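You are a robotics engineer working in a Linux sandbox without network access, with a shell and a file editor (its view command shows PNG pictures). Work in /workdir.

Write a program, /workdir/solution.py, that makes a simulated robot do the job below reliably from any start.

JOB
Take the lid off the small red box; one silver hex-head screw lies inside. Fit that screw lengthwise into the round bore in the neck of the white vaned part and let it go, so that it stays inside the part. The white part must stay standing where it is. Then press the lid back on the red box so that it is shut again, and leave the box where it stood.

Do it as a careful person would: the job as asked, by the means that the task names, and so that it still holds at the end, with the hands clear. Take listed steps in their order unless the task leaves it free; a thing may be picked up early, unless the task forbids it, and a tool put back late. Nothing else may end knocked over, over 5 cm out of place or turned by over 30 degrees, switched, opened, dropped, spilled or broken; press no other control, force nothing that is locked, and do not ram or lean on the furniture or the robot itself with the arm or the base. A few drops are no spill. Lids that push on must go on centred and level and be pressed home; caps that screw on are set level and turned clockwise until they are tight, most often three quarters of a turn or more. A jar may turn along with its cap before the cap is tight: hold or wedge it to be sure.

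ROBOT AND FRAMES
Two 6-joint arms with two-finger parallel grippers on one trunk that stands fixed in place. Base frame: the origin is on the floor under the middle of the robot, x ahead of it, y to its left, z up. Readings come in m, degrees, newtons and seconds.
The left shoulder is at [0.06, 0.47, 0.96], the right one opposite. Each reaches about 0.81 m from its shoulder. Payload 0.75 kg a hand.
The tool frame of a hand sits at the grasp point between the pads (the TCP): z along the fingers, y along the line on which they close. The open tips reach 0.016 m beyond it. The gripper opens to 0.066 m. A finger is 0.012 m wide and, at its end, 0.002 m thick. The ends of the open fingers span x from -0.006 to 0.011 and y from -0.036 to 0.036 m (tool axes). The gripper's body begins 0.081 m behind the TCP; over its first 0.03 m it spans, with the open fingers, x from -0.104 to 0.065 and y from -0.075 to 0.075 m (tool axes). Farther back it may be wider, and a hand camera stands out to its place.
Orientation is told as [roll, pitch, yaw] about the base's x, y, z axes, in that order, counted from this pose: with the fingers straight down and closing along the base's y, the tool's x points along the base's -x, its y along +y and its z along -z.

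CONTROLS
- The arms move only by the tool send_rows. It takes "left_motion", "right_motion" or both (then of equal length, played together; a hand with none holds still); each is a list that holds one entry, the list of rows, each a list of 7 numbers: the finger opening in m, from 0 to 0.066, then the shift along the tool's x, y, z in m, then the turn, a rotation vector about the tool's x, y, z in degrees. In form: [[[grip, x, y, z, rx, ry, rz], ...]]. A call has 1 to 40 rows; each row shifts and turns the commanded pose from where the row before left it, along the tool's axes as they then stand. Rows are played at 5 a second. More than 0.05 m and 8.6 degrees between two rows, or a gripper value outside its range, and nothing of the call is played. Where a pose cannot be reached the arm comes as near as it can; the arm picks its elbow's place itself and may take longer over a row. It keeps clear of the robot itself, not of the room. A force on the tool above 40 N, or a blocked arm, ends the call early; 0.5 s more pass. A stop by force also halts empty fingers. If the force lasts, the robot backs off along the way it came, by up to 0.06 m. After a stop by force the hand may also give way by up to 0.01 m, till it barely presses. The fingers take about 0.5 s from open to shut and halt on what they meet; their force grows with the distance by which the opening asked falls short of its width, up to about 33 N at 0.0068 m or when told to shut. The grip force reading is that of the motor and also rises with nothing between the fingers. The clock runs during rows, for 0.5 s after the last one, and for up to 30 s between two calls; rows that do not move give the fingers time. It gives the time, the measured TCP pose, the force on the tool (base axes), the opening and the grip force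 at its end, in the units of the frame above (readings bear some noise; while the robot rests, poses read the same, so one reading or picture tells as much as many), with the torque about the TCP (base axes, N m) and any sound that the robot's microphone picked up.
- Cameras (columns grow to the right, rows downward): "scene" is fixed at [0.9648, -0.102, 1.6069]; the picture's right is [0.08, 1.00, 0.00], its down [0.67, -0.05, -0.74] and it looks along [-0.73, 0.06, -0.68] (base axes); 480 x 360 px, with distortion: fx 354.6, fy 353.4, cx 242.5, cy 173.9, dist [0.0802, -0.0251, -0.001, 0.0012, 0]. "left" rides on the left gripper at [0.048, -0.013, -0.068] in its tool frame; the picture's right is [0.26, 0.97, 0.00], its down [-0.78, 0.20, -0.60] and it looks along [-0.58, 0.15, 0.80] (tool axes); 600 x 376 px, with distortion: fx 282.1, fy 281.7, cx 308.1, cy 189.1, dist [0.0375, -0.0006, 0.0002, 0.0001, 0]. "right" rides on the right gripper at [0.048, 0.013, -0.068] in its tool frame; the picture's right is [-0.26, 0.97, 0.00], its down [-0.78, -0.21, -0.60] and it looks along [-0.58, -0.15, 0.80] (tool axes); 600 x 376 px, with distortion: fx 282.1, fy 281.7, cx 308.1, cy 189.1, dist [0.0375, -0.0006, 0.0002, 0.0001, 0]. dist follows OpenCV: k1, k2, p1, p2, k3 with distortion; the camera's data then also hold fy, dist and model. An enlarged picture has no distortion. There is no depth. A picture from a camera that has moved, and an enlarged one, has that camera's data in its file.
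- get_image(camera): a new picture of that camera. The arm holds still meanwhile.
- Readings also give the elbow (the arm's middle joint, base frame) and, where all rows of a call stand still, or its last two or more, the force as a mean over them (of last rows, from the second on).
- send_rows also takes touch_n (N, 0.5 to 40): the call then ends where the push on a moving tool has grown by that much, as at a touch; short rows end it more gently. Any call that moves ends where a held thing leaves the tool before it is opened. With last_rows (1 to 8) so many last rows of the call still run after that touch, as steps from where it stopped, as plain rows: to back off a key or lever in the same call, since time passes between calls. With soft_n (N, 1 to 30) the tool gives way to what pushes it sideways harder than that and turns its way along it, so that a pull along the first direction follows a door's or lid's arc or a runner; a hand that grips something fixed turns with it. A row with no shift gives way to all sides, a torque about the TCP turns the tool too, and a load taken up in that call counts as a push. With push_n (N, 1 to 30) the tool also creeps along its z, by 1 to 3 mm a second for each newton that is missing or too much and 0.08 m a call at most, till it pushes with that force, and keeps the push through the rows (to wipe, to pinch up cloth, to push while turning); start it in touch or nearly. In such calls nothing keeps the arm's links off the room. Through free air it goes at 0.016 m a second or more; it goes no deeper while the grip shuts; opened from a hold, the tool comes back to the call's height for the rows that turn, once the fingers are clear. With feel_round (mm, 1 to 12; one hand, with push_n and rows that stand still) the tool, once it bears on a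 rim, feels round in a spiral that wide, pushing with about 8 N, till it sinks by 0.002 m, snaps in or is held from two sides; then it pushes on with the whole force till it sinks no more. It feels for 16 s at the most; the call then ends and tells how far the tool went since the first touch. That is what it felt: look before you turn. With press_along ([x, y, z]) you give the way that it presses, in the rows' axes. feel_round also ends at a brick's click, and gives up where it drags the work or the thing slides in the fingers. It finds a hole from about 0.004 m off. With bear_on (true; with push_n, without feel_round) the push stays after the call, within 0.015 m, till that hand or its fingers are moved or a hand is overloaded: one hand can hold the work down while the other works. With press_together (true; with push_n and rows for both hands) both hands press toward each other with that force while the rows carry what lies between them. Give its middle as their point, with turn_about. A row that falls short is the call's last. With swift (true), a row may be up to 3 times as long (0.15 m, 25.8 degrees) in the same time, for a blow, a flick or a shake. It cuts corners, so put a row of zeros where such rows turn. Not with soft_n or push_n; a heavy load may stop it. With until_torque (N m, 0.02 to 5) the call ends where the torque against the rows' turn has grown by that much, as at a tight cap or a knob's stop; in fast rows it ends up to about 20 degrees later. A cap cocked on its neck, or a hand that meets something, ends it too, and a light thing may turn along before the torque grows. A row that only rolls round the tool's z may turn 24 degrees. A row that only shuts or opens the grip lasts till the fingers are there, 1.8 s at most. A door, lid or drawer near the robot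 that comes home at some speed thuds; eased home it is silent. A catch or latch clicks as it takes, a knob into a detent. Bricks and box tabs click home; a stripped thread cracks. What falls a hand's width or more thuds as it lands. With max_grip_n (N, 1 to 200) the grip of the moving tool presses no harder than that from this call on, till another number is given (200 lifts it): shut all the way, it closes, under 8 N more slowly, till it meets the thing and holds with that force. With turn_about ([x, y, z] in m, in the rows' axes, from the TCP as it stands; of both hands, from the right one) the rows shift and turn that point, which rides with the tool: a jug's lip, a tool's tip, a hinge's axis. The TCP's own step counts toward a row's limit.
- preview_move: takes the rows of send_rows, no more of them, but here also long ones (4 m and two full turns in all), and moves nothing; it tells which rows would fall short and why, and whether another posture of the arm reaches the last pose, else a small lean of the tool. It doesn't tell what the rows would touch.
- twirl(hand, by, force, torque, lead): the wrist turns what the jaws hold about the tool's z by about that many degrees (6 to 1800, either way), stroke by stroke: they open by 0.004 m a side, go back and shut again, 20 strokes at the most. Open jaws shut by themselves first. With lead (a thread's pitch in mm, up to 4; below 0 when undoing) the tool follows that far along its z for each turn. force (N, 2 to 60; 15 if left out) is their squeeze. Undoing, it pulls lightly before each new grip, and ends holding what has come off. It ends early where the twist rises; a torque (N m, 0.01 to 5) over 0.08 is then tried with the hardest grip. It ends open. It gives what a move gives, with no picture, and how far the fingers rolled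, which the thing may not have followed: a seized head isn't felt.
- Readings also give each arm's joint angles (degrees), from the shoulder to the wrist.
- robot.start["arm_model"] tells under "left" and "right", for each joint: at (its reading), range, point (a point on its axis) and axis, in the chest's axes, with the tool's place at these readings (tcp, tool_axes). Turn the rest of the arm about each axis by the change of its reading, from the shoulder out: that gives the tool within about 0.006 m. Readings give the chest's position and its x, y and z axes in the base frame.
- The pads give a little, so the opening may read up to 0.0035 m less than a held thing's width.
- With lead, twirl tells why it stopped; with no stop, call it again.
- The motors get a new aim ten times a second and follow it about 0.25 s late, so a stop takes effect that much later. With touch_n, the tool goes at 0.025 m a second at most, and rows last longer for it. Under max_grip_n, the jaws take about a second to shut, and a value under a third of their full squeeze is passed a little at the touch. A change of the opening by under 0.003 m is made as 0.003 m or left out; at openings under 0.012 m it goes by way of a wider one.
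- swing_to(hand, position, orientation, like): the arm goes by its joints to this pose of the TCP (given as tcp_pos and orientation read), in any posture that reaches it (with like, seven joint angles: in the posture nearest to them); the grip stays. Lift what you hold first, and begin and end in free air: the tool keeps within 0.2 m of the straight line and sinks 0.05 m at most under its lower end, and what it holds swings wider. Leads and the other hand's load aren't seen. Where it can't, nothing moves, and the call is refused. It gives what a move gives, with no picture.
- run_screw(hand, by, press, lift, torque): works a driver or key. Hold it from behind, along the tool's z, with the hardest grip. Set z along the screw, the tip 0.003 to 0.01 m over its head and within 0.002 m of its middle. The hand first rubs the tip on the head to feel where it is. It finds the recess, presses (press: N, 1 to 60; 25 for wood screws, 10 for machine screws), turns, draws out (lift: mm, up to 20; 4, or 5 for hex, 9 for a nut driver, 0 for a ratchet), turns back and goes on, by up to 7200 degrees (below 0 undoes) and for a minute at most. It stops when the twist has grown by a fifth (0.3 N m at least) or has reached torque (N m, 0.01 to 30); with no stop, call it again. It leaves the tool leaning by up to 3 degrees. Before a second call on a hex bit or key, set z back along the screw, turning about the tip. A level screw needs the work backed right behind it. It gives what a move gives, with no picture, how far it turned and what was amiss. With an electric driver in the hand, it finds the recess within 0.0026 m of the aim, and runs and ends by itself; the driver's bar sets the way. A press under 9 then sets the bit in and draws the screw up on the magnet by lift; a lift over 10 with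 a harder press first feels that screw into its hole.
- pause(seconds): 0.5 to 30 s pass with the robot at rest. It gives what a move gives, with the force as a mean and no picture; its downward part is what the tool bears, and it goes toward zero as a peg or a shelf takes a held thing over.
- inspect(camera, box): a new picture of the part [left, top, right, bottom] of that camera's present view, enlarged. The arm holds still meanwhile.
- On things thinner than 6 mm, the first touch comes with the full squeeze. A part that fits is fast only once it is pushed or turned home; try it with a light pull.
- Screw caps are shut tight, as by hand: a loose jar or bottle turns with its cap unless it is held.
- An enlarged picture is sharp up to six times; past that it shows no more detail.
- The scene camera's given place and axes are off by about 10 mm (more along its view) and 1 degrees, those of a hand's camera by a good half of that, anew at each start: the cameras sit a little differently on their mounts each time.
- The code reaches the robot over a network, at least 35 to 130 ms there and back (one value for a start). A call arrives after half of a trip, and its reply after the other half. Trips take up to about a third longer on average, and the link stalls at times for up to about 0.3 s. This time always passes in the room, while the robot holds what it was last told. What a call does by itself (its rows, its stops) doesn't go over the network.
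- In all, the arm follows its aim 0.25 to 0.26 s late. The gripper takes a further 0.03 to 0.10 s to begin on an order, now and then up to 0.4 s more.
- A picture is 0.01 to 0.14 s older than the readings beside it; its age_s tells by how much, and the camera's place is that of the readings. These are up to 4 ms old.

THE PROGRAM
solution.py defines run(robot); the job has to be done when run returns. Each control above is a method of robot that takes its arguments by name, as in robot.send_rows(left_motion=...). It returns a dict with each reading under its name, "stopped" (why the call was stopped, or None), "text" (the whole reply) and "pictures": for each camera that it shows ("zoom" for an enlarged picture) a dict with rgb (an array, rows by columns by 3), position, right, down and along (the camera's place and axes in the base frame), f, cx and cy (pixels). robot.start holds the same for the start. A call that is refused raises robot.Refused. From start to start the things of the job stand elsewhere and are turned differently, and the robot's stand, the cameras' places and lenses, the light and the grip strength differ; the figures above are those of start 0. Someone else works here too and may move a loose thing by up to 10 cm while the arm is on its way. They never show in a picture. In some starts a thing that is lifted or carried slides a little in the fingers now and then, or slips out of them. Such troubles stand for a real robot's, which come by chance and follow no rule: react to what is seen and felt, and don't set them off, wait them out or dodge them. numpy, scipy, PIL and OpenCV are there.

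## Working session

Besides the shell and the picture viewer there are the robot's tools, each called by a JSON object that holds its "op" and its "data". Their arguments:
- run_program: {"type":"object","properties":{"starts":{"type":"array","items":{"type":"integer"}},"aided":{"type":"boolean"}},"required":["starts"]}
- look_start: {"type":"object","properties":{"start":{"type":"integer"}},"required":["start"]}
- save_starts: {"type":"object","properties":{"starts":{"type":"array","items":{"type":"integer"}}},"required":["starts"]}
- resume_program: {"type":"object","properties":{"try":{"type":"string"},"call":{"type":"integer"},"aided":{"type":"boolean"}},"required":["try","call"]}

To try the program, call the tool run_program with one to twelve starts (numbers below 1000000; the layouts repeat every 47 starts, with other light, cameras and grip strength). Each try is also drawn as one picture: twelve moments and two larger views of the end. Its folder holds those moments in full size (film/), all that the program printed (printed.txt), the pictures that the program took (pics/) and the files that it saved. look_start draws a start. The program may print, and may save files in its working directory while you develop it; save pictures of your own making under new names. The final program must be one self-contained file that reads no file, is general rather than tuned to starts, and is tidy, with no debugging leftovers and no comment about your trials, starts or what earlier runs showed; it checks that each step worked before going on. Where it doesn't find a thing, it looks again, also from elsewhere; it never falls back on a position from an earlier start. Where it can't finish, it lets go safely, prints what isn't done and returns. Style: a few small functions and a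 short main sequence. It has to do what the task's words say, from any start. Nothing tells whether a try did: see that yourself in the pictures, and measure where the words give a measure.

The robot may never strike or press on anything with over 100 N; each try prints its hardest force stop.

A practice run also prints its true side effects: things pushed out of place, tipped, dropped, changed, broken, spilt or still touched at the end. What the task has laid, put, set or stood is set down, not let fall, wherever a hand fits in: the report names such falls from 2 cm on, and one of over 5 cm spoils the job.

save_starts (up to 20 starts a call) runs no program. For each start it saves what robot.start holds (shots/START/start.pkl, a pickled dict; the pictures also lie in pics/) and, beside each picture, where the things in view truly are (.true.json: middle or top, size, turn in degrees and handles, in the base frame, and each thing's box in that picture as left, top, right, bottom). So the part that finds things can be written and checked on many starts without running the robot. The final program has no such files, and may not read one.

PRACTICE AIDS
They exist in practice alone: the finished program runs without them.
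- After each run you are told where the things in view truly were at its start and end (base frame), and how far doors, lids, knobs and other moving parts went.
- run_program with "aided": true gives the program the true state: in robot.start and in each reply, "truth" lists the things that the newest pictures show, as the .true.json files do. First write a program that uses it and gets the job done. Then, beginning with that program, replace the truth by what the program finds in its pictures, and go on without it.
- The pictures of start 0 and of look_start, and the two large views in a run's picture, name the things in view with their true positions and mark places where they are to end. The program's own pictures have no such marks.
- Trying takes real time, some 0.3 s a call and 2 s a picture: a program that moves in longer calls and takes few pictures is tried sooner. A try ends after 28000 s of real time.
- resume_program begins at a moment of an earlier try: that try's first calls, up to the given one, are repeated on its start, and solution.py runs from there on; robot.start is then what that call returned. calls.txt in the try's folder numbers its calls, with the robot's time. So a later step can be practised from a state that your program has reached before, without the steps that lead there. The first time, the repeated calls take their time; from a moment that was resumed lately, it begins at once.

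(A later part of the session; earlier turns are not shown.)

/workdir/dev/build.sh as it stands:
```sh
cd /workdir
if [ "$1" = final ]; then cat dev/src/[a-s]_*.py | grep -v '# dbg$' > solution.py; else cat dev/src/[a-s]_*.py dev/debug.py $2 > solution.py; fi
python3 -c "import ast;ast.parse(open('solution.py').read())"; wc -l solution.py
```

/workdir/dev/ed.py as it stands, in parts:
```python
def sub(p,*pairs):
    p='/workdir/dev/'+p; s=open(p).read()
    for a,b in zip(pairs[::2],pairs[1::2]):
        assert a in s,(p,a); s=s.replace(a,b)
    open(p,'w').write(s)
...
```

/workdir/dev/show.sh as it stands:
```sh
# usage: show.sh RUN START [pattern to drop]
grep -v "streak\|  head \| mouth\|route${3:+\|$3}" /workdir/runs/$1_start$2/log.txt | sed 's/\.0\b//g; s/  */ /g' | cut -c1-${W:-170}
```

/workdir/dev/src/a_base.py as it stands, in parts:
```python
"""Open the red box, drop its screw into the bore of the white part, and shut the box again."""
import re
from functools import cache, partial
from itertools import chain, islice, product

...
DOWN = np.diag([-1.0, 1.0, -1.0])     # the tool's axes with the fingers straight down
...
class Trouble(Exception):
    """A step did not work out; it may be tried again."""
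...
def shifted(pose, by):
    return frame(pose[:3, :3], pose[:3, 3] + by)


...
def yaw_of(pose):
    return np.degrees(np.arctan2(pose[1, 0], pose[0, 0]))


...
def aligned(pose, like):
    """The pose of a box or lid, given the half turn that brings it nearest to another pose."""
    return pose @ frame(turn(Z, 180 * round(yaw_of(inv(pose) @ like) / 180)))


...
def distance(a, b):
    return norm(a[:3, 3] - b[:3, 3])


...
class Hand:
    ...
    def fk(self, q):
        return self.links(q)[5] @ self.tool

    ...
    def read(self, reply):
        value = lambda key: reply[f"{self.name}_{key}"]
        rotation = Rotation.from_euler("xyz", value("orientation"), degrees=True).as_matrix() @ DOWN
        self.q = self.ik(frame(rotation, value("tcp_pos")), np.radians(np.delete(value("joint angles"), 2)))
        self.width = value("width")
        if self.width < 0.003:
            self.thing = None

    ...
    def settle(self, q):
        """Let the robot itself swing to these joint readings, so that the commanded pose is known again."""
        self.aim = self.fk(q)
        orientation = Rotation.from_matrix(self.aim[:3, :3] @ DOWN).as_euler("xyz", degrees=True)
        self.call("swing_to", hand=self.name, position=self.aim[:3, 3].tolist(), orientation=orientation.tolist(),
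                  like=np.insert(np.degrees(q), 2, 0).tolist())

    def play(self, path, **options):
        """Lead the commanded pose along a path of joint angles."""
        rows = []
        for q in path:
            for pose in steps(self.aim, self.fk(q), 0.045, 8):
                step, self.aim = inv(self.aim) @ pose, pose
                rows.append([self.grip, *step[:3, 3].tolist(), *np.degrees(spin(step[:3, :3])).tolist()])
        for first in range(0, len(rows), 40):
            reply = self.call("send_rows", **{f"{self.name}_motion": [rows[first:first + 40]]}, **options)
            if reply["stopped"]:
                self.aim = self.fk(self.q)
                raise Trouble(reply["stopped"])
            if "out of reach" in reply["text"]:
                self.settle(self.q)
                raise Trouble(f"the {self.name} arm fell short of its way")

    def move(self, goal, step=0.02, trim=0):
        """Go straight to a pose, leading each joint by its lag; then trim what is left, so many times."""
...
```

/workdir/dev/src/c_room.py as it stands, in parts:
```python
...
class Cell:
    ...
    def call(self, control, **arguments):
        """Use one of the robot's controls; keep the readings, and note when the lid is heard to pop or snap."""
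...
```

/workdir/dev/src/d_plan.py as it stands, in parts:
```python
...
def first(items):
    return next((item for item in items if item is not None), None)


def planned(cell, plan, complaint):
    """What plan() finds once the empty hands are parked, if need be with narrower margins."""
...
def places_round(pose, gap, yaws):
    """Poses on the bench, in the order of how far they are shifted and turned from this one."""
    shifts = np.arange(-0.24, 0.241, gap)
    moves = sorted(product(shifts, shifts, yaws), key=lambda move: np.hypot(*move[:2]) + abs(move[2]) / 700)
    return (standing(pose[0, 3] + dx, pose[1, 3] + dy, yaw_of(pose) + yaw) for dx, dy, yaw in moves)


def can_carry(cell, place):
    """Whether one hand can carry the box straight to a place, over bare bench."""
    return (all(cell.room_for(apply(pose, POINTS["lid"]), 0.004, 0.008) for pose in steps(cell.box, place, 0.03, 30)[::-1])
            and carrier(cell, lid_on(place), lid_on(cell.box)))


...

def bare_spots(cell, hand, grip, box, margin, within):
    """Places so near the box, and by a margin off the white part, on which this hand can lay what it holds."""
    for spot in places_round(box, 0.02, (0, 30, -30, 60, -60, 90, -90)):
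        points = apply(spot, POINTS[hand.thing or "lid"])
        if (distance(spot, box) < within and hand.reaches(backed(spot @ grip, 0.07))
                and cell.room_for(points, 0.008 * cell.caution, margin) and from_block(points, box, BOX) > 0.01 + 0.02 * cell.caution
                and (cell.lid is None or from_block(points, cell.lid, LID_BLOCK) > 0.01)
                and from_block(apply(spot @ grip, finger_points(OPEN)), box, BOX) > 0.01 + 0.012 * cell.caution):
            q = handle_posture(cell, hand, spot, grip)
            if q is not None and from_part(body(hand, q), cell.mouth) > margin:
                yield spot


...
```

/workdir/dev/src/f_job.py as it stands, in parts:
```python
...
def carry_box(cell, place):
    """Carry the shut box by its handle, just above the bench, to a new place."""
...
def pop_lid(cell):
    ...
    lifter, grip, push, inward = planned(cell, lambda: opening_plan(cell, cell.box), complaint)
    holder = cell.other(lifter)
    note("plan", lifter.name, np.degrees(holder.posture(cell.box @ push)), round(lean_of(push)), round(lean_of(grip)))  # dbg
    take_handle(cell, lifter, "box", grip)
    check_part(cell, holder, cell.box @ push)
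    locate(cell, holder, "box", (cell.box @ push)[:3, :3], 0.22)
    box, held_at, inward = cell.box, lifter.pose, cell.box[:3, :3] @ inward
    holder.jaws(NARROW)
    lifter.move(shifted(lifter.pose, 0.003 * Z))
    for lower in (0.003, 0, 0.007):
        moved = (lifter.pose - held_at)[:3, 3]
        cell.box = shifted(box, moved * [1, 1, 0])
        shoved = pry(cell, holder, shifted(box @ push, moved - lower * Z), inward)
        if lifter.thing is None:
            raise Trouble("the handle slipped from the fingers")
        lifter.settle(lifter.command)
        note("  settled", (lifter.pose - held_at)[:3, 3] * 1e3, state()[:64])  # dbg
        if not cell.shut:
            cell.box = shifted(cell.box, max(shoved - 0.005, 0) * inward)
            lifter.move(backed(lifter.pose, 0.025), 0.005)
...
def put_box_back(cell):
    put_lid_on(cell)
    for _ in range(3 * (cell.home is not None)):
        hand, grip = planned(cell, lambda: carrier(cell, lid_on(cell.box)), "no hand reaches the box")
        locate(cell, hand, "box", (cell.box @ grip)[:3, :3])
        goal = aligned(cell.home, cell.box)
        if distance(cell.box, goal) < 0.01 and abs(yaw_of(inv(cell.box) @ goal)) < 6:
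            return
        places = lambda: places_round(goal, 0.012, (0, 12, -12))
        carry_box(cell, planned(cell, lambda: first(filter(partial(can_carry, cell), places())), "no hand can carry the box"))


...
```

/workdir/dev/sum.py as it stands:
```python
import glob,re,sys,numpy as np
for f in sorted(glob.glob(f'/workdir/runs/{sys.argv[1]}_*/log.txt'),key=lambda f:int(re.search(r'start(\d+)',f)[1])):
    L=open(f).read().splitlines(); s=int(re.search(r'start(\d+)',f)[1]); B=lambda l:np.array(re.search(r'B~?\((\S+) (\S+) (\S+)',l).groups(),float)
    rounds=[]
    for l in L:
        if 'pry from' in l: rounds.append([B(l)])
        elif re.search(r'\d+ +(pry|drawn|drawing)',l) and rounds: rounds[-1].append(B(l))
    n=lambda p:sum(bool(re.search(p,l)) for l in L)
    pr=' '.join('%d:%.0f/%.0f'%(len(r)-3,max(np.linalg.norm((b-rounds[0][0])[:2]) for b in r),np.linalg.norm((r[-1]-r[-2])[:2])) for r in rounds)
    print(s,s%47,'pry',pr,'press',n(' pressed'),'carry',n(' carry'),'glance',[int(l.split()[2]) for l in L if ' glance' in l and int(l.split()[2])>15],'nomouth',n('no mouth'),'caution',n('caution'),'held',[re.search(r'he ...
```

```bash
cd /workdir; W=190 bash dev/show.sh 123 121 | head -150
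```

```text
 45 calibrated 8 0.59 [-1.9 -1.4 2. 4.9 -0.3 -1.1] [ 0.3 0. 0.1 0.7 -0.2 -1.9]
 45 done survey B(545 -50 802 y-90 t0) L~(545 -50 835 y-90 t0) W(472 76 860 y73 t0)
 45 caution 0.6 the two hands cannot both reach the box
 45 caution 0.6 no hand can carry the box
 45 carry right [-90. -60.] 20
 49 glance 271 0 t0) W(472 76 860 y73 t0)
take_lid_off: the white part has been moved
 49 B(545 -50 802 y-90 t0) L(545 -50 835 y-90 t0) W(472 76 860 y73 t0)
 53 done clear_hands B(545 -50 802 y-90 t0) L~(545 -50 835 y-90 t0) W(472 76 860 y73 t0)
 53 caution 0.6 the two hands cannot both reach the box
 53 caution 0.6 no hand can carry the box
 53 carry right [-90. -30.] 20
 57 glance 15 0 t0) W(472 76 860 y73 t0)
 65 located box right [-1. -0.8] -0.3 [ 0. -0.2 0. 0.5 0.4 -0. ] ('off', array([-4.7, 4.5]))
 72 gripped lid 0.0488 B(546 -51 802 y-90 t0) L(546 -51 835 y-90 t0) W(472 76 860 y73 t0)
 80 caution 0.6 the two hands cannot both reach the box
 80 plan right [ 58.2 41.2 102. 28.4 -35.8 72.3] 70 0
 94 located box right [ 2.1 -1.6] 0.5 [ 0. -0.2 -0. 0.1 0.1 0. ] ('off', array([-3.6, 4.7]))
100 gripped lid 0.0488 B(459 -80 803 y-70 t0) L(459 -80 836 y-70 t0) W(472 76 860 y73 t0)
112 located box left [7.4 5.4] 0.2 [ 0.2 0.5 -0.1 0. -0.2 0.4] ('off', array([1.8, 9.1]))
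118 pry from B(460 -79 809 y-70 t0) L(460 -79 842 y-70 t0) W(472 76 860 y73 t0)
119 pry 5 0 4 [3.8 0.5 2.3] B(461 -80 810 y-70 t0) L(461 -80 843 y-70 t0) W(472.
120 pry 8 0 4 [7.8 2.1 5. ] B(464 -83 810 y-70 t0) L(464 -83 843 y-70 t0) W(472.
121 pry 9 0 4 [10.3 3.1 6.1] B(466 -85 811 y-70 t1) L(466 -85 844 y-70 t1) W(472.
122 pry 9 0 3 [12.8 3.6 7.6] B(468 -87 811 y-70 t1) L(467 -86 844 y-70 t1) W(472.
 TEXT 123 heard: pop
123 pry 9 14 0 [19.3 9.9 10.7] B(468 -87 802 y-67 t0) L(464 -82 846 y-70 t1) W(472.
123 drawing back B(468 -87 802 y-67 t0) L(464 -82 846 y-70 t1) W(472.
125 drawn back B(468 -87 802 y-67 t0) L(459 -77 847 y-69 t1) W(472.
127 settled [ 0.5 2.9 10.8] B(468 -87 802 y-67 t0) L(460 -77 847 y-69 t1) W(472.
128 lifted B(468 -87 802 y-67 t0) L(460 -77 875 y-69 t1) W(472 76 860 y73 t0)
136 laid lid [ 40. -140.] B(468 -87 802 y-67 t0) L(510 -227 791 y-69 t2) S(462 -69 793 y-70 t0) W(472 76 860 y73 t0)
139 done take_lid_off B(468 -87 802 y-67 t0) L(510 -227 790 y-69 t0) S(462 -69 793 y-70 t0) W(472 76 860 y73 t0)
141 screw True [ 2.2 18.2] -4.3 B(468 -87 802 y-67 t0) L(510 -227 790 y-69 t0) S(462 -69 793 y-70 t0) W(472 76 860 y73 t0)
153 located box right [2.4 1.5] 0.2 [ 0. -0. 0.1 -0.3 0.1 0. ] ('off', array([-3.4, 3. ]))
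160 at screw right -0.013212167151935844 0.14 [ 1.1 0.4 -1.5] B(468 -87 802 y-67 t0) L(510 -227 790 y-69 t0) S(462 -69 793 y-70 t0) W(472 76 860 y73 t0)
162 gripped screw 0.0085 B(468 -87 802 y-67 t0) L(510 -227 790 y-69 t0) S(463 -68 793 y-73 t1) W(472 76 860 y73 t0)
175 over bore B(468 -87 802 y-67 t0) L(510 -227 790 y-69 t0) S(470 77 981 y68 t74) W(472 76 860 y73 t0)
177 in bore 0.0083 [ 0. -0.1 -1.5] B(468 -87 802 y-67 t0) L(510 -227 790 y-69 t0) S(471 77 939 y67 t74) W(472 76 860 y73 t0)
179 released 0.0262 B(468 -87 802 y-67 t0) L(510 -227 790 y-69 t0) S(471 75 834 y-100 t94) W(472 76 860 y73 t0)
180 released 0 B(468 -87 802 y-67 t0) L(510 -227 790 y-69 t0) S(471 75 834 y-100 t94) W(472 76 860 y73 t0)
186 clutter [9, 0, 0, 0]
186 done fit_screw B(468 -87 802 y-67 t0) L(510 -227 790 y-69 t0) S~(471 75 834 y-100 t94) W(472 76 860 y73 t0)
192 shutting right 0
200 located box right [0.4 1.5] -0.4 [-0. -0. 0. 0.1 0. -0. ] ('off', array([-3. , 4.5]))
202 located lid right [2.4 1.2] -0.2 [ 0. -0.2 -0. 0.1 0.1 -0. ] ('off', array([-1.8, 4.9]))
208 gripped lid 0.0488 B(468 -87 802 y-67 t0) L(509 -226 790 y-69 t0) S~(471 75 834 y-100 t94) W(472 76 860 y73 t0)
211 held lid [-2.2 0. -2.1] [-0.3 0.7 -0.2] [0.1 0.1 0.2]
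214 landed [ 1.3 0.8 -0.6] B(470 -86 803 y-67 t0) L(469 -86 837 y-67 t1) S~(471
 TEXT 216 heard: snap
216 pressed 14 [ 1. 0.6 -2.1] B(469 -86 802 y-67 t0) L(469 -86 835 y-67 t0) S~(471
219 done put_lid_on B(469 -86 802 y-67 t0) L(469 -86 835 y-67 t0) S~(471 75 834 y-100 t94) W(472 76 860 y73 t0)
226 located box right [0.8 0.3] 0.2 [ 0. -0.1 -0. 0. 0.2 0. ] ('off', array([-3.2, 3.8]))
227 carry right [74.6 24.7] -23
233 located box right [-0.5 -0.5] -0.2 [ 0. -0.2 0. 0.3 0.4 0. ] ('off', array([-3.7, 3.3]))
240 gripped lid 0.0488 B(466 -87 803 y-68 t0) L(466 -87 836 y-68 t0) S~(471 75 834 y-100 t94) W(472 76 860 y73 t0)
256 located box right [-0. 1.9] -0.5 [-0. -0.2 0. 0.4 0.3 0. ] ('off', array([-3.7, 4.4]))
257 carry right [ 0. -1.9] 1
268 located box right [2.2 2.8] 0.2 [-0. 0. -0.2 -0. -0.5 0.1] ('off', array([-1.5, 7.2]))
275 gripped lid 0.0488 B(542 -60 803 y-90 t0) L(542 -60 835 y-90 t0) S~(471 75 834 y-100 t94) W(472 76 860 y73 t0)
292 located box right [-2.8 -1.3] 0.4 [-0. -0.2 0.1 0.4 0.4 -0. ] ('off', array([-4.4, 4.2]))
293 carry right [2.8 1.3] 0
305 located box right [0.1 0.5] -0.1 [-0. -0.3 0. 0.5 0.4 0. ] ('off', array([-4.4, 4.7]))
312 gripped lid 0.0488 B(542 -62 803 y-90 t0) L(542 -62 835 y-90 t0) S~(471 75 834 y-100 t94) W(472 76 860 y73 t0)
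319 done put_box_back B(546 -59 802 y-89 t0) L(546 -59 835 y-89 t0) S~(471 75 834 y-100 t94) W(472 76 860 y73 t0)
322 done clear_hands B(546 -59 802 y-89 t0) L~(546 -59 835 y-89 t0) S~(471 75 834 y-100 t94) W(472 76 860 y73 t0)
cpu 70 sim 652.6 calls 322
```

```bash
cd /workdir; W=150 bash dev/show.sh 122 104 | head -70; python3 dev/sum.py 122;  python3 dev/sum.py 123
```

```text
 47 calibrated 9 0.79 [ 1.3 0.6 -0.3 -4.8 -1.2 1.5] [-0.1 0.2 -0.5 1.9 -2. -4.8]
 47 done survey B(372 0 802 y-90 t0) L~(372 0 835 y-90 t0) W(457 150 860 y33 t0)
 47 plan left [ 33.8 38.1 109.4 -73. -56. 123. ] 70 12
 51 glance 24 t0) W(457 150 860 y33 t0)
 59 located box left [ 3.7 -1.6] -0.4 [ 0. 0.1 -0.2 -0.5 -0.6 0. ] ('off', array([9.2, 3.1]))
 66 gripped lid 0.0488 B(371 1 803 y-91 t0) L(371 1 836 y-91 t0) W(457 150 860 y33 t0)
 69 located box right [-5.6 4.6] -0.9 [-0.1 0.4 0.1 0.3 -0.6 0.2] ('off', array([4.6, 6.7]))
 75 pry from B(373 1 810 y-90 t0) L(373 1 843 y-90 t0) W(457 150 860 y33 t0)
 76 pry 5 0 4 [ 1.5 -1. 1.3] B(375 2 810 y-90 t0) L(375 2 843 y-90 t0) W(457 15
 77 pry 8 0 4 [ 4.9 -3.9 2.7] B(379 6 811 y-90 t0) L(378 6 844 y-90 t0) W(457 15
 78 pry 9 0 4 [ 7.8 -5.5 4.4] B(381 9 811 y-90 t1) L(381 9 844 y-90 t1) W(457 15
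 79 pry 9 0 3 [ 9.7 -6.9 6. ] B(383 11 811 y-90 t1) L(383 10 844 y-90 t1) W(457 
 80 pry 9 14 0 [11.4 -3.3 8.8] B(385 13 811 y-90 t1) L(384 12 844 y-90 t1) W(457 
 81 pry 9 -28 0 [ 19.5 -16.2 13.6] B(396 20 816 y-89 t2) L(396 20 849 y-89 t2) W(457 
 82 pry 9 14 0 [ 15.7 -13.6 9.1] B(391 17 816 y-89 t2) L(391 16 849 y-89 t2) W(457 
 83 pry 9 0 -12 [ 17. -16.8 10.5] B(391 19 816 y-89 t2) L(391 18 849 y-89 t2) W(457 
 84 pry 9 0 12 [ 16.4 -13.8 8.3] B(390 18 816 y-89 t2) L(390 17 848 y-89 t2) W(457 
 84 drawing back B(390 18 816 y-89 t2) L(390 17 848 y-89 t2) W(457 
 86 drawn back B(373 1 815 y-90 t0) L(373 1 848 y-90 t0) W(457 15
 88 settled [ 1.8 -0.7 12.5] B(373 0 816 y-90 t1) L(373 0 849 y-90 t1) W(457 15
 92 pry from B(375 0 817 y-90 t1) L(374 0 850 y-90 t1) W(457 150 860 y33 t0)
 93 pry 5 0 4 [ 0.5 -0.9 -2.8] B(376 1 817 y-90 t1) L(376 1 850 y-90 t1) W(457 15
 94 pry 8 0 4 [ 3.7 -0.7 -2.6] B(379 4 817 y-90 t1) L(379 4 850 y-90 t1) W(457 15
 95 pry 9 0 4 [ 6.7 -2.9 -1.4] B(382 7 817 y-90 t1) L(381 7 850 y-90 t1) W(457 15
 96 pry 9 0 3 [ 8.2 -4.3 0.2] B(383 8 817 y-90 t1) L(383 8 850 y-90 t1) W(457 15
 97 pry 9 14 0 [ 9.6 -0.9 3.2] B(384 10 817 y-91 t1) L(383 10 850 y-90 t1) W(457 
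 98 pry 9 -28 0 [ 17.8 -12.8 6. ] B(395 17 820 y-89 t2) L(394 17 853 y-89 t2) W(457 
 99 pry 9 14 0 [ 15.8 -11.1 5. ] B(393 17 820 y-89 t2) L(393 16 853 y-89 t2) W(457 
100 pry 9 0 -12 [ 17.4 -10.9 4.5] B(393 18 819 y-89 t2) L(393 18 852 y-89 t2) W(457 
101 pry 9 0 12 [17. -9.3 4. ] B(392 18 819 y-90 t2) L(391 17 852 y-90 t2) W(457 
101 drawing back B(392 18 819 y-90 t2) L(391 17 852 y-90 t2) W(457 
103 drawn back B(373 0 819 y-91 t1) L(373 0 851 y-91 t1) W(457 15
105 settled [ 1.8 -0.8 15.6] B(373 -1 819 y-91 t1) L(373 0 852 y-91 t1) W(457 1
109 pry from B(375 0 820 y-90 t1) L(374 0 853 y-90 t1) W(457 150 860 y33 t0)
110 pry 5 0 4 [ 0.3 1.4 -3.8] B(376 1 820 y-90 t1) L(376 1 853 y-90 t1) W(457 15
111 pry 8 0 4 [ 3.1 0.8 -3.6] B(379 3 820 y-90 t1) L(378 3 853 y-90 t1) W(457 15
112 pry 9 0 4 [ 6.4 -1.6 -2.1] B(382 6 820 y-90 t1) L(381 6 853 y-90 t1) W(457 15
113 pry 9 0 3 [ 8.6 -2.8 0.2] B(384 8 820 y-90 t1) L(383 8 853 y-90 t1) W(457 15
114 pry 9 14 0 [11.6 4.7 2.6] B(387 12 820 y-90 t1) L(386 11 853 y-90 t1) W(457 
115 pry 9 -28 0 [ 19.4 -11.8 10.3] B(396 19 821 y-89 t2) L(395 19 853 y-89 t2) W(457 
116 pry 9 14 0 [17. -8.8 9.2] B(394 18 820 y-89 t2) L(393 17 853 y-89 t2) W(457 
117 pry 9 0 -12 [18.6 -8.9 7.4] B(394 20 820 y-90 t3) L(393 19 852 y-89 t3) W(457 
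118 pry 9 0 12 [18.6 -7.4 6.8] B(393 20 819 y-90 t3) L(392 18 852 y-90 t3) W(457 
118 drawing back B(393 20 819 y-90 t3) L(392 18 852 y-90 t3) W(457 
 TEXT 119 heard: pop
120 drawn back B(393 14 802 y-92 t0) L(373 0 852 y-91 t1) W(457 1
122 settled [ 2. -1. 16.4] B(393 14 802 y-92 t0) L(373 0 852 y-91 t1) W(457 1
123 lifted B(393 14 802 y-92 t0) L(367 -2 878 y-91 t1) W(457 150 860 y33 t0)
133 laid lid [-20. 160.] B(393 14 802 y-92 t0) L(350 177 790 y-91 t0) S(386 30 791 y-91 t60) W(457 150 860 y33 t0)
136 done take_lid_off B(393 14 802 y-92 t0) L(351 177 790 y-91 t0) S(386 30 791 y-91 t60) W(457 150 860 y33 t0)
160 screw True [-6.7 15.7] 2.5 B(393 14 802 y-92 t0) L(351 177 790 y-91 t0) S(386 30 791 y-91 t60) W(457 150 860 y33 t0)
171 located box right [ 2.4 -0.7] 0.7 [ 0. 0. -0.1 -0.7 -0.3 -0.1] ('off', array([8.1, 4.6]))
178 at screw right -0.013212167151935844 0.14 [-0.4 0.8 -1.2] B(393 15 802 y-92 t0) L(351 177 790 y-91 t0) S(386 30 791 y-91 t60) W(457 150 860 y33 t0
180 gripped screw 0.0082 B(393 15 802 y-93 t0) L(351 177 790 y-91 t0) S(385 30 791 y-94 t61) W(457 150 860 y33 t0)
203 over bore B(393 15 802 y-93 t0) L(351 177 790 y-91 t0) S(460 158 981 y57 t90) W(457 150 860 y33 t0)
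205 in bore 0.0082 [-1.6 -0.1 -6. ] B(393 15 802 y-93 t0) L(351 177 790 y-91 t0) S(457 157 937 y58 t89) W(457 150 860 y33 t0)
207 released 0.0261 B(393 15 802 y-93 t0) L(351 177 790 y-91 t0) S(457 151 834 y58 t94) W(457 150 860 y33 t0)
208 released 0 B(393 15 802 y-93 t0) L(351 177 790 y-91 t0) S(457 151 834 y58 t94) W(457 150 860 y33 t0)
212 clutter [14, 5, 0, 0]
212 done fit_screw B(393 15 802 y-93 t0) L(351 177 790 y-91 t0) S(457 151 834 y58 t94) W(457 150 860 y33 t0)
214 shutting left 12
226 located box left [4.7 0.4] -0.9 [ 0.1 0.2 -0.1 -1.2 -1. 0. ] ('off', array([12.8, 4. ]))
238 located lid left [ 2.7 -0.2] -0.3 [ 0. 0. -0.1 -0.6 -0.6 0. ] ('off', array([9.1, 3.3]))
245 gripped lid 0.0488 B(393 15 802 y-93 t0) L(349 177 790 y-91 t0) S~(457 151 834 y58 t94) W(457 150 860 y33 t0)
248 held lid [-3.6 -0.2 -1.4] [-0.2 0. -0.3] [0.1 0.2 0.3]
251 landed [-0.2 1.6 -2.2] B(394 14 802 y-93 t0) L(395 18 836 y-92 t1) S~(457 1
254 pressed 14 [-1. 2.8 -3.3] B(393 15 802 y-92 t0) L(394 19 835 y-92 t0) S~(457 1
258 rim [0.8 5. ] -0.4 [ 7.7 -2.1 0.4] [-0. -0.1 -1.1] 116 [0.2 0.5 0.7] ('true', array([0.9, 4. ]), 0, 0)
262 landed [-0.4 0.9 -1.8] B(392 15 802 y-92 t0) L(392 15 836 y-92 t0) S~(457 1
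 TEXT 263 heard: snap
104 10 pry 9:30/24 9:27/26 9:29/6 press 2 carry 1 glance [24] nomouth 0 caution 0 held ['[-3.6,-0.2,-1.4]'] trouble 0
108 14 pry 3:12/0 press 1 carry 2 glance [] nomouth 0 caution 0 held ['[-1.2,-0.1,-1.1]'] trouble 0
109 15 pry 5:12/0 press 1 carry 2 glance [] nomouth 0 caution 0 held ['[,0.9,-0.2,-2.6]'] trouble 0
110 16 pry 4:11/0 press 1 carry 0 glance [] nomouth 0 caution 0 held ['[,0.3,0.,-0.1]'] trouble 0
111 17 pry 4:7/0 press 1 carry 1 glance [] nomouth 0 caution 0 held ['[,0.6,0.,-0.,]'] trouble 0
112 18 pry 4:15/0 press 1 carry 1 glance [] nomouth 0 caution 0 held ['[,0.3,-0.,-2.3]'] trouble 0
113 19 pry 4:8/0 press 1 carry 2 glance [] nomouth 0 caution 0 held ['[,0.1,-0.1,-0.1]'] trouble 0
115 21 pry 9:19/18 4:17/4 press 1 carry 2 glance [] nomouth 0 caution 0 held ['[-2.3,0.1,-0.1]'] trouble 0
116 22 pry 3:10/0 press 1 carry 0 glance [104] nomouth 0 caution 0 held ['[,1.3,-0.1,-0.,]'] trouble 1
119 25 pry 3:10/0 press 1 carry 2 glance [] nomouth 0 caution 0 held ['[0.1,0.,0.1]'] trouble 5
120 26 pry 5:14/0 press 1 carry 2 glance [] nomouth 0 caution 0 held ['[-0.9,0.,,0.1]'] trouble 0
121 27 pry 5:11/0 press 1 carry 7 glance [271] nomouth 0 caution 5 held ['[-2.2,0.,-2.1]'] trouble 1
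122 28 pry 2:12/0 press 1 carry 0 glance [] nomouth 0 caution 0 held ['[,0.6,0.1,-0.1]'] trouble 0
123 29 pry 4:16/0 press 1 carry 2 glance [24] nomouth 0 caution 0 held ['[,2.5,0.,-0.1]'] trouble 0
124 30 pry 4:12/0 press 1 carry 2 glance [] nomouth 0 caution 0 held ['[,3.2,0.1,-2.9]'] trouble 1
125 31 pry 3:11/0 press 1 carry 2 glance [] nomouth 0 caution 0 held ['[-2.9,-0.1,-0.9]'] trouble 0
```

```bash
cd /workdir; W=150 bash dev/show.sh 123 119 | head -50
```

```text
 48 calibrated 10 1.39 [-1.3 -0.1 0. 2.9 0.9 -0.6] [-0.6 -0.5 0.3 0.8 -0.2 1.4]
 48 done survey B(380 -237 802 y-90 t0) L(380 -237 835 y-90 t0) W(409 -34 860 y-88 t0)
 48 carry right [0. 0.] 40
 60 located box right [-1.2 -2.7] -0 [ 0. 0.2 0.1 -0.2 -0.1 0. ] ('off', array([ 1.4, -3.3]))
 65 gripped lid 0.0488 B(380 -236 803 y-90 t0) L(380 -236 835 y-90 t0) W(409 -34 860 y-88 t0)
 73 plan right [ 73.1 57.5 65.7 62.8 -24.4 -142.4] 70 0
 83 located box right [-3. 4.4] 0.1 [-0.1 0.2 0.1 -0.1 -0.2 0. ] ('off', array([ 1.5, -4.3]))
 89 gripped lid 0.0488 B(378 -229 803 y-50 t0) L(378 -229 836 y-50 t0) W(409 -34 860 y-88 t0)
106 located box left [-2.3 -0.1] 0.1 [-0. -0.6 0.1 0.1 1.4 -0.1] ('off', array([-2.7, -4.4]))
112 pry from B(381 -227 806 y-50 t0) L(381 -228 839 y-50 t0) W(409 -34 860 y-88 t0)
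113 pry 5 0 4 [4.1 0.2 3.6] B(382 -228 806 y-50 t0) L(381 -228 839 y-50 t0) W(40
114 pry 8 0 4 [ 8. -2.3 4.8] B(384 -231 806 y-50 t1) L(384 -231 839 y-50 t1) W(40
 TEXT 115 heard: pop
115 pry 9 0 4 [13. 0.6 10. ] B(387 -235 802 y-49 t0) L(382 -228 840 y-50 t0) W(40
115 drawing back B(387 -235 802 y-49 t0) L(382 -228 840 y-50 t0) W(40
117 drawn back B(387 -235 802 y-49 t0) L(380 -225 840 y-50 t0) W(40
take_lid_off: it found no way there; nothing moved
117 B(387 -235 802 y-49 t0) L(380 -225 840 y-50 t0) W(409 -34 860 y-88 t0)
clear_hands: it found no way there; nothing moved
117 B(387 -235 802 y-49 t0) L(380 -225 840 y-50 t0) W(409 -34 860 y-88 t0)
clear_hands: it found no way there; nothing moved
117 B(387 -235 802 y-49 t0) L(380 -225 840 y-50 t0) W(409 -34 860 y-88 t0)
clear_hands: it found no way there; nothing moved
117 B(387 -235 802 y-49 t0) L(380 -225 840 y-50 t0) W(409 -34 860 y-88 t0)
Not done: clear_hands
 TEXT 118 left hand out of reach, approached as far as the arm can: row 14 (row 14: the arm can't take that pose from this posture; short by 0.006 m a
take_lid_off: the left arm fell short of its way
119 B(387 -235 802 y-49 t0) L(381 -225 841 y-50 t1) W(409 -34 860 y-88 t0)
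130 laid lid [140. -60.] B(387 -235 802 y-49 t0) L(518 -291 790 y-110 t0) W(409 -34 860 y-88 t0)
134 done clear_hands B(387 -235 802 y-49 t0) L(519 -286 790 y-110 t0) W(409 -34 860 y-88 t0)
134 done take_lid_off B(387 -235 802 y-49 t0) L(519 -286 790 y-110 t0) W(409 -34 860 y-88 t0)
136 screw True [0.1 4.8] 0.7 B(387 -235 802 y-49 t0) L(519 -286 790 y-110 t0) S(383 -231 793 y-49 t0) W(409 -34 860 y-88 t0)
147 located box right [4.5 2.3] -0.2 [ 0. 0.4 0.1 -0.1 -0.8 -0.1] ('off', array([ 2.9, -3.1]))
154 at screw right -0.013212167151935844 0.14 [-0.3 -0.9 -0.2] B(387 -235 802 y-49 t0) L(519 -286 790 y-110 t0) S(383 -231 793 y-49 t0) W(409 -34 860 
156 gripped screw 0.0084 B(386 -235 802 y-49 t0) L(519 -286 790 y-110 t0) S(382 -231 793 y-49 t1) W(409 -34 860 y-88 t0)
179 glance 4 75) W(409 -34 860 y-88 t0)
185 over bore B(386 -235 802 y-49 t0) L(519 -286 790 y-110 t0) S(409 -34 975 y64 t82) W(409 -34 860 y-88 t0)
187 in bore 0.0084 [-0.9 -0.3 -4.1] B(386 -235 802 y-49 t0) L(519 -286 790 y-110 t0) S(407 -34 933 y60 t82) W(409 -34 860 y-88 t0)
189 released 0.0264 B(386 -235 802 y-49 t0) L(519 -286 790 y-110 t0) S(410 -37 834 y-114 t94) W(409 -34 860 y-88 t0)
190 released 0 B(386 -235 802 y-49 t0) L(519 -286 790 y-110 t0) S(410 -37 834 y-114 t94) W(409 -34 860 y-88 t0)
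198 clutter [16, 1, 0, 0]
198 done fit_screw B(386 -235 802 y-49 t0) L(519 -286 790 y-110 t0) S~(410 -37 834 y-114 t94) W(409 -34 860 y-88 t0)
202 shutting right 0
212 located box right [-4.2 -1.1] -0.5 [-0. 0.4 0.2 -0. -0. -0. ] ('off', array([-0.3, -4.3]))
214 located lid right [2.8 3.2] -0.2 [-0. 0.2 0.1 -0.3 -0. 0. ] ('off', array([ 1.5, -3.7]))
221 gripped lid 0.0488 B(386 -235 802 y-49 t0) L(521 -283 790 y-110 t0) S~(410 -37 834 y-114 t94) W(409 -34 860 y-88 t0)
224 held lid [0.1 0. 0.1] [-0.3 0.4 0.1] [0.1 0.1 0.2]
 TEXT 227 heard: snap
227 landed [ 1.6 2.2 -1.4] B(388 -234 802 y-49 t0) L(387 -234 835 y-49 t1) S~(410
227 pressed 14 [ 1.6 2.2 -1.4] B(388 -234 802 y-49 t0) L(387 -234 835 y-49 t1) S~(410
```

```bash
cd /workdir; cp -r dev/src dev/src_bak7; cat > /tmp/e1.py <<'EOF'
exec(open('/workdir/dev/ed.py').read())
sub('src/a_base.py','''import re
from functools''','''import re
from contextlib import suppress
from functools''',
'''        """Let the robot itself swing to these joint readings, so that the commanded pose is known again."""
        self.aim = self.fk(q)
        orientation = Rotation.from_matrix(self.aim[:3, :3] @ DOWN).as_euler("xyz", degrees=True)
        self.call("swing_to", hand=self.name, position=self.aim[:3, 3].tolist(), orientation=orientation.tolist(),
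                  like=np.insert(np.degrees(q), 2, 0).tolist())
''','''        """Let the robot itself swing to these joint readings, if it will, so that the commanded pose is known again."""
        pose = self.fk(q)
        orientation = Rotation.from_matrix(pose[:3, :3] @ DOWN).as_euler("xyz", degrees=True)
        with suppress(Trouble):
            self.call("swing_to", hand=self.name, position=pose[:3, 3].tolist(), orientation=orientation.tolist(),
                      like=np.insert(np.degrees(q), 2, 0).tolist())
            self.aim = pose
''',
'''            if reply["stopped"]:
                self.aim = self.fk(self.q)
                raise Trouble(reply["stopped"])
            if "out of reach" in reply["text"]:
                self.settle(self.q)
                raise Trouble(f"the {self.name} arm fell short of its way")
''','''            if reply["stopped"] or "out of reach" in reply["text"]:
                self.aim = self.fk(self.q)
                raise Trouble(reply["stopped"] or f"the {self.name} arm fell short of its way")
''',
'import chain, islice, product','import islice, product, takewhile')
sub('src/f_job.py','''    lifter.move(shifted(lifter.pose, 0.003 * Z))
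    for lower in (0.003, 0, 0.007):
''','''    for lower in (0.003, 0, 0.007):
        lifter.move(shifted(held_at, 0.003 * Z))
''',
'''        goal = aligned(cell.home, cell.box)
        if distance(cell.box, goal) < 0.01 and abs(yaw_of(inv(cell.box) @ goal)) < 6:
            return
        places = lambda: places_round(goal, 0.012, (0, 12, -12))
        carry_box(cell, planned(cell, lambda: first(filter(partial(can_carry, cell), places())), "no hand can carry the box"))
''','''        place = planned(cell, lambda: home_place(cell), "no hand can carry the box")
        if place is cell.box:
            return
        carry_box(cell, place)
''')
sub('src/d_plan.py','''def bare_spots(''','''def home_place(cell):
    """Where the box first stood, or the nearest place to that; the box's own pose if it is as good as there."""
    goal = aligned(cell.home, cell.box)
    for place in takewhile(lambda place: distance(place, goal) < 0.004 / cell.caution ** 3, places_round(goal, 0.012, (0, 12, -12))):
        if distance(place, cell.box) < 0.01 and abs(yaw_of(inv(cell.box) @ place)) < 6:
            return cell.box
        if can_carry(cell, place):
            return place
    return None


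def bare_spots(''')
EOF
python3 /tmp/e1.py; grep -n "chain" dev/src/*.py; cat dev/ed.py; bash dev/build.sh
```

```text
def sub(p,*pairs):
    p='/workdir/dev/'+p; s=open(p).read()
    for a,b in zip(pairs[::2],pairs[1::2]):
        assert a in s,(p,a); s=s.replace(a,b)
    open(p,'w').write(s)
def cut(p,a,b,new):
    p='/workdir/dev/'+p; s=open(p).read(); i=s.index(a); j=s.index(b,i) if b else len(s)
    open(p,'w').write(s[:i]+new+s[j:])
1657 solution.py
```

{"op": "run_program", "data": {"starts": [126,127,128,129,130,131,132,133], "aided": true}}

```text
start 126: the program ran to its end; ended at 441 s after 206 calls; force stops 0; side effects: none; picture: runs/124_start126/film.png
truly, at the start (base frame, m): parts box middle [0.38, -0.087, 0.802], turned -90.0 degrees; calibration master middle [0.333, 0.167, 0.86], turned -18.0 degrees; parts box lid middle [0.38, -0.087, 0.835], turned -90.0 degrees; wing nut middle [0.32, 0.263, 0.79], turned -90.0 degrees; swirler casting middle [0.56, -0.085, 0.86], turned 170.0 degrees; swirler casting middle [0.57, 0.055, 0.86], turned -170.0 degrees
truly, at the end (base frame, m): parts box middle [0.379, -0.086, 0.802], turned -91.0 degrees; calibration master middle [0.333, 0.167, 0.86], turned -18.0 degrees; wing nut middle [0.32, 0.263, 0.79], turned -90.0 degrees; parts box lid middle [0.379, -0.086, 0.835], turned -90.0 degrees
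cpu 13 sim 440.6 calls 206 | B(379.0 -86.0 802.0 y-91 t0) L(379.0 -86.0 835.0 y-90 t0) S~(333.0 168.0 834.0 y-4 t94) W(333.0 167.0 860.0 y-18 t0)

start 127: the program ran to its end; ended at 493 s after 246 calls; force stops 0; side effects: none; picture: runs/124_start127/film.png
truly, at the start (base frame, m): parts box middle [0.43, -0.234, 0.802], turned -90.0 degrees; calibration master middle [0.375, -0.003, 0.86], turned -166.0 degrees; green data cable middle [0.604, 0.341, 1.241]; grey trigger cable middle [0.604, 0.332, 1.27]; trigger plug middle [0.609, 0.281, 1.268], turned -120.0 degrees; parts box lid middle [0.43, -0.234, 0.835], turned -90.0 degrees; spray can button middle [0.605, 0.665, 0.927], slid to -0.0 (shut 0.0, open 0.004)
truly, at the end (base frame, m): parts box middle [0.432, -0.231, 0.802], turned -90.0 degrees; calibration master middle [0.375, -0.003, 0.86], turned -166.0 degrees; parts box lid middle [0.432, -0.231, 0.835], turned -90.0 degrees; green data cable middle [0.604, 0.341, 1.241]; grey trigger cable middle [0.604, 0.332, 1.27]; trigger plug middle [0.609, 0.281, 1.268], turned -120.0 degrees; wing nut middle [0.37, 0.116, 0.79], turned -90.0 degrees
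truly, parts that move: spray can button slides from 0 (shut) to 4 (open) mm: -0 at the start, -0 to -0 on the way, -0 at the end
cpu 47 sim 493.0 calls 246 | B(432.0 -231.0 802.0 y-90 t0) L(432.0 -231.0 835.0 y-90 t0) S~(372.0 -4.0 834.0 y-155 t94) W(375.0 -3.0 860.0 y-166 t0)

start 128: the program ran to its end; ended at 400 s after 197 calls; force stops 0; side effects: none; picture: runs/124_start128/film.png
truly, at the start (base frame, m): parts box middle [0.43, -0.141, 0.802], turned -90.0 degrees; calibration master middle [0.469, 0.104, 0.86], turned -176.0 degrees; black link cable middle [0.657, 0.439, 1.161]; green data cable middle [0.604, 0.341, 1.241]; grey trigger cable middle [0.604, 0.332, 1.27]; data plug middle [0.6, 0.276, 1.226], turned -120.0 degrees; trigger plug middle [0.609, 0.281, 1.268], turned -120.0 degrees; parts box lid middle [0.43, -0.141, 0.835], turned -90.0 degrees; camera box data socket middle [0.629, 0.259, 1.226], slid to -0.0 (shut 0.0, open 0.0); camera box trigger socket middle [0.637, 0.265, 1.268], slid to 0.0 (shut 0.0, open 0.0); spray can button middle [0.605, 0.665, 0.927], slid to -0.0 (shut 0.0, open 0.004); black scanner lead middle [0.712, 0.497, 0.937]; matting spray can middle [0.605, 0.665, 0.848], turned -90.0 degrees; swirler casting middle [0.61, -0.135, 0.86], turned 170.0 degrees; wing nut middle [0.37, 0.209, 0.79], turned -90.0 degrees; scanner box middle [0.755, 0.291, 1.23], turned -120.0 degrees
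truly, at the end (base frame, m): parts box middle [0.43, -0.14, 0.802], turned -89.0 degrees; calibration master middle [0.469, 0.104, 0.86], turned -176.0 degrees; green data cable middle [0.604, 0.341, 1.241]; data plug middle [0.6, 0.276, 1.226], turned -120.0 degrees; grey trigger cable middle [0.604, 0.332, 1.27]; trigger plug middle [0.609, 0.281, 1.268], turned -120.0 degrees; wing nut middle [0.37, 0.209, 0.79], turned -90.0 degrees; camera box data socket middle [0.629, 0.259, 1.226], slid to -0.0 (shut 0.0, open 0.0); black link cable middle [0.657, 0.439, 1.161]; parts box lid middle [0.43, -0.14, 0.835], turned -90.0 degrees; camera box trigger socket middle [0.637, 0.265, 1.268], slid to 0.0 (shut 0.0, open 0.0)
truly, parts that move: camera box data socket slides from 0 (shut) to 0 (open) mm: -0 at the start, -0 to -0 on the way, -0 at the end; camera box trigger socket slides from 0 (shut) to 0 (open) mm: 0 at the start, 0 to 0 on the way, 0 at the end; spray can button slides from 0 (shut) to 4 (open) mm: -0 at the start, -0 to -0 on the way, -0 at the end
cpu 13 sim 399.7 calls 197 | B(430.0 -140.0 802.0 y-89 t0) L(430.0 -140.0 835.0 y-90 t0) S~(470.0 105.0 834.0 y-92 t94) W(469.0 104.0 860.0 y-176 t0)

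start 129: the program ran to its end; ended at 422 s after 232 calls; force stops 0; side effects: none; picture: runs/124_start129/film.png
truly, at the start (base frame, m): parts box middle [0.43, -0.133, 0.802], turned -90.0 degrees; calibration master middle [0.513, 0.076, 0.86], turned 1.0 degrees; parts box lid middle [0.43, -0.133, 0.835], turned -90.0 degrees; data plug middle [0.6, 0.226, 1.226], turned -120.0 degrees; wing nut middle [0.37, 0.217, 0.79], turned -90.0 degrees; green data cable middle [0.604, 0.291, 1.241]; swirler casting middle [0.61, -0.185, 0.86], turned 170.0 degrees; swirler casting middle [0.62, -0.045, 0.86], turned -170.0 degrees
truly, at the end (base frame, m): parts box middle [0.426, -0.135, 0.802], turned -90.0 degrees; calibration master middle [0.513, 0.076, 0.86], turned 1.0 degrees; green data cable middle [0.604, 0.291, 1.241]; data plug middle [0.6, 0.226, 1.226], turned -120.0 degrees; parts box lid middle [0.426, -0.135, 0.835], turned -90.0 degrees
cpu 14 sim 422.4 calls 232 | B(426.0 -135.0 802.0 y-90 t0) L(426.0 -135.0 835.0 y-90 t0) S~(511.0 73.0 834.0 y-112 t94) W(513.0 76.0 860.0 y1 t0)

start 130: the program ran to its end; ended at 414 s after 202 calls; force stops 0; side effects: none; picture: runs/124_start130/film.png
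truly, at the start (base frame, m): parts box middle [0.48, -0.106, 0.802], turned -90.0 degrees; calibration master middle [0.467, 0.152, 0.86], turned -89.0 degrees; parts box lid middle [0.48, -0.106, 0.835], turned -90.0 degrees; wing nut middle [0.42, 0.244, 0.79], turned -90.0 degrees
truly, at the end (base frame, m): parts box middle [0.478, -0.107, 0.802], turned -89.0 degrees; calibration master middle [0.467, 0.152, 0.86], turned -89.0 degrees; parts box lid middle [0.478, -0.107, 0.835], turned -89.0 degrees
cpu 12 sim 413.7 calls 202 | B(478.0 -107.0 802.0 y-89 t0) L(478.0 -107.0 835.0 y-89 t0) S~(466.0 153.0 834.0 y3 t94) W(467.0 152.0 860.0 y-89 t0)

start 131: the program ran to its end; ended at 498 s after 260 calls; force stops 0; side effects: none; picture: runs/124_start131/film.png
truly, at the start (base frame, m): parts box middle [0.43, -0.082, 0.802], turned -90.0 degrees; calibration master middle [0.446, 0.108, 0.86], turned -44.0 degrees; parts box lid middle [0.43, -0.082, 0.835], turned -90.0 degrees; wing nut middle [0.37, 0.268, 0.79], turned -90.0 degrees; swirler casting middle [0.62, 0.055, 0.86], turned -170.0 degrees
truly, at the end (base frame, m): parts box middle [0.428, -0.082, 0.802], turned -90.0 degrees; calibration master middle [0.446, 0.108, 0.86], turned -44.0 degrees; parts box lid middle [0.428, -0.082, 0.835], turned -90.0 degrees
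cpu 15 sim 497.6 calls 260 | B(428.0 -82.0 802.0 y-90 t0) L(428.0 -82.0 835.0 y-90 t0) S~(446.0 108.0 834.0 y-113 t94) W(446.0 108.0 860.0 y-44 t0)

start 132: the program ran to its end; ended at 380 s after 167 calls; force stops 0; side effects: none; picture: runs/124_start132/film.png
truly, at the start (base frame, m): parts box middle [0.38, 0.081, 0.802], turned -90.0 degrees; calibration master middle [0.435, 0.383, 0.86], turned -174.0 degrees; data plug middle [0.55, 0.326, 1.226], turned -120.0 degrees; green data cable middle [0.554, 0.391, 1.241]; camera box data socket middle [0.579, 0.309, 1.226], slid to -0.0 (shut 0.0, open 0.0); trigger plug middle [0.559, 0.331, 1.268], turned -120.0 degrees; grey trigger cable middle [0.554, 0.382, 1.27]; camera box trigger socket middle [0.587, 0.315, 1.268], slid to 0.0 (shut 0.0, open 0.0); black link cable middle [0.607, 0.489, 1.161]; wing nut middle [0.32, 0.431, 0.79], turned -90.0 degrees; parts box lid middle [0.38, 0.081, 0.835], turned -90.0 degrees; batch card middle [0.55, -0.67, 0.891], turned -85.0 degrees; scanner box middle [0.705, 0.342, 1.23], turned -120.0 degrees
truly, at the end (base frame, m): parts box middle [0.381, 0.079, 0.802], turned -90.0 degrees; calibration master middle [0.435, 0.383, 0.86], turned -174.0 degrees; data plug middle [0.55, 0.326, 1.226], turned -120.0 degrees; green data cable middle [0.554, 0.391, 1.241]; grey trigger cable middle [0.554, 0.382, 1.27]; trigger plug middle [0.559, 0.331, 1.268], turned -120.0 degrees; camera box data socket middle [0.579, 0.309, 1.226], slid to -0.0 (shut 0.0, open 0.0); wing nut middle [0.32, 0.431, 0.79], turned -90.0 degrees; camera box trigger socket middle [0.587, 0.315, 1.268], slid to 0.0 (shut 0.0, open 0.0); black link cable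 middle [0.607, 0.489, 1.161]; parts box lid middle [0.381, 0.079, 0.835], turned -90.0 degrees
truly, parts that move: camera box data socket slides from 0 (shut) to 0 (open) mm: -0 at the start, -0 to -0 on the way, -0 at the end; camera box trigger socket slides from 0 (shut) to 0 (open) mm: 0 at the start, 0 to 0 on the way, 0 at the end
cpu 10 sim 380.0 calls 167 | B(381.0 79.0 802.0 y-90 t0) L(381.0 79.0 835.0 y-90 t0) S~(432.0 380.0 834.0 y-129 t94) W(435.0 383.0 860.0 y-174 t0)

start 133: the program ran to its end; ended at 509 s after 229 calls; force stops 0; side effects: none; picture: runs/124_start133/film.png
truly, at the start (base frame, m): parts box middle [0.38, -0.125, 0.802], turned -90.0 degrees; calibration master middle [0.325, 0.11, 0.86], turned -93.0 degrees; parts box lid middle [0.38, -0.125, 0.835], turned -90.0 degrees; wing nut middle [0.32, 0.225, 0.79], turned -90.0 degrees; swirler casting middle [0.57, 0.005, 0.86], turned -170.0 degrees; swirler casting middle [0.56, -0.135, 0.86], turned 170.0 degrees
truly, at the end (base frame, m): parts box middle [0.38, -0.124, 0.802], turned -90.0 degrees; calibration master middle [0.325, 0.11, 0.86], turned -93.0 degrees; parts box lid middle [0.38, -0.124, 0.835], turned -90.0 degrees
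cpu 18 sim 509.0 calls 229 | B(380.0 -124.0 802.0 y-90 t0) L(380.0 -124.0 835.0 y-90 t0) S~(327.0 109.0 834.0 y-89 t94) W(325.0 110.0 860.0 y-93 t0)
```

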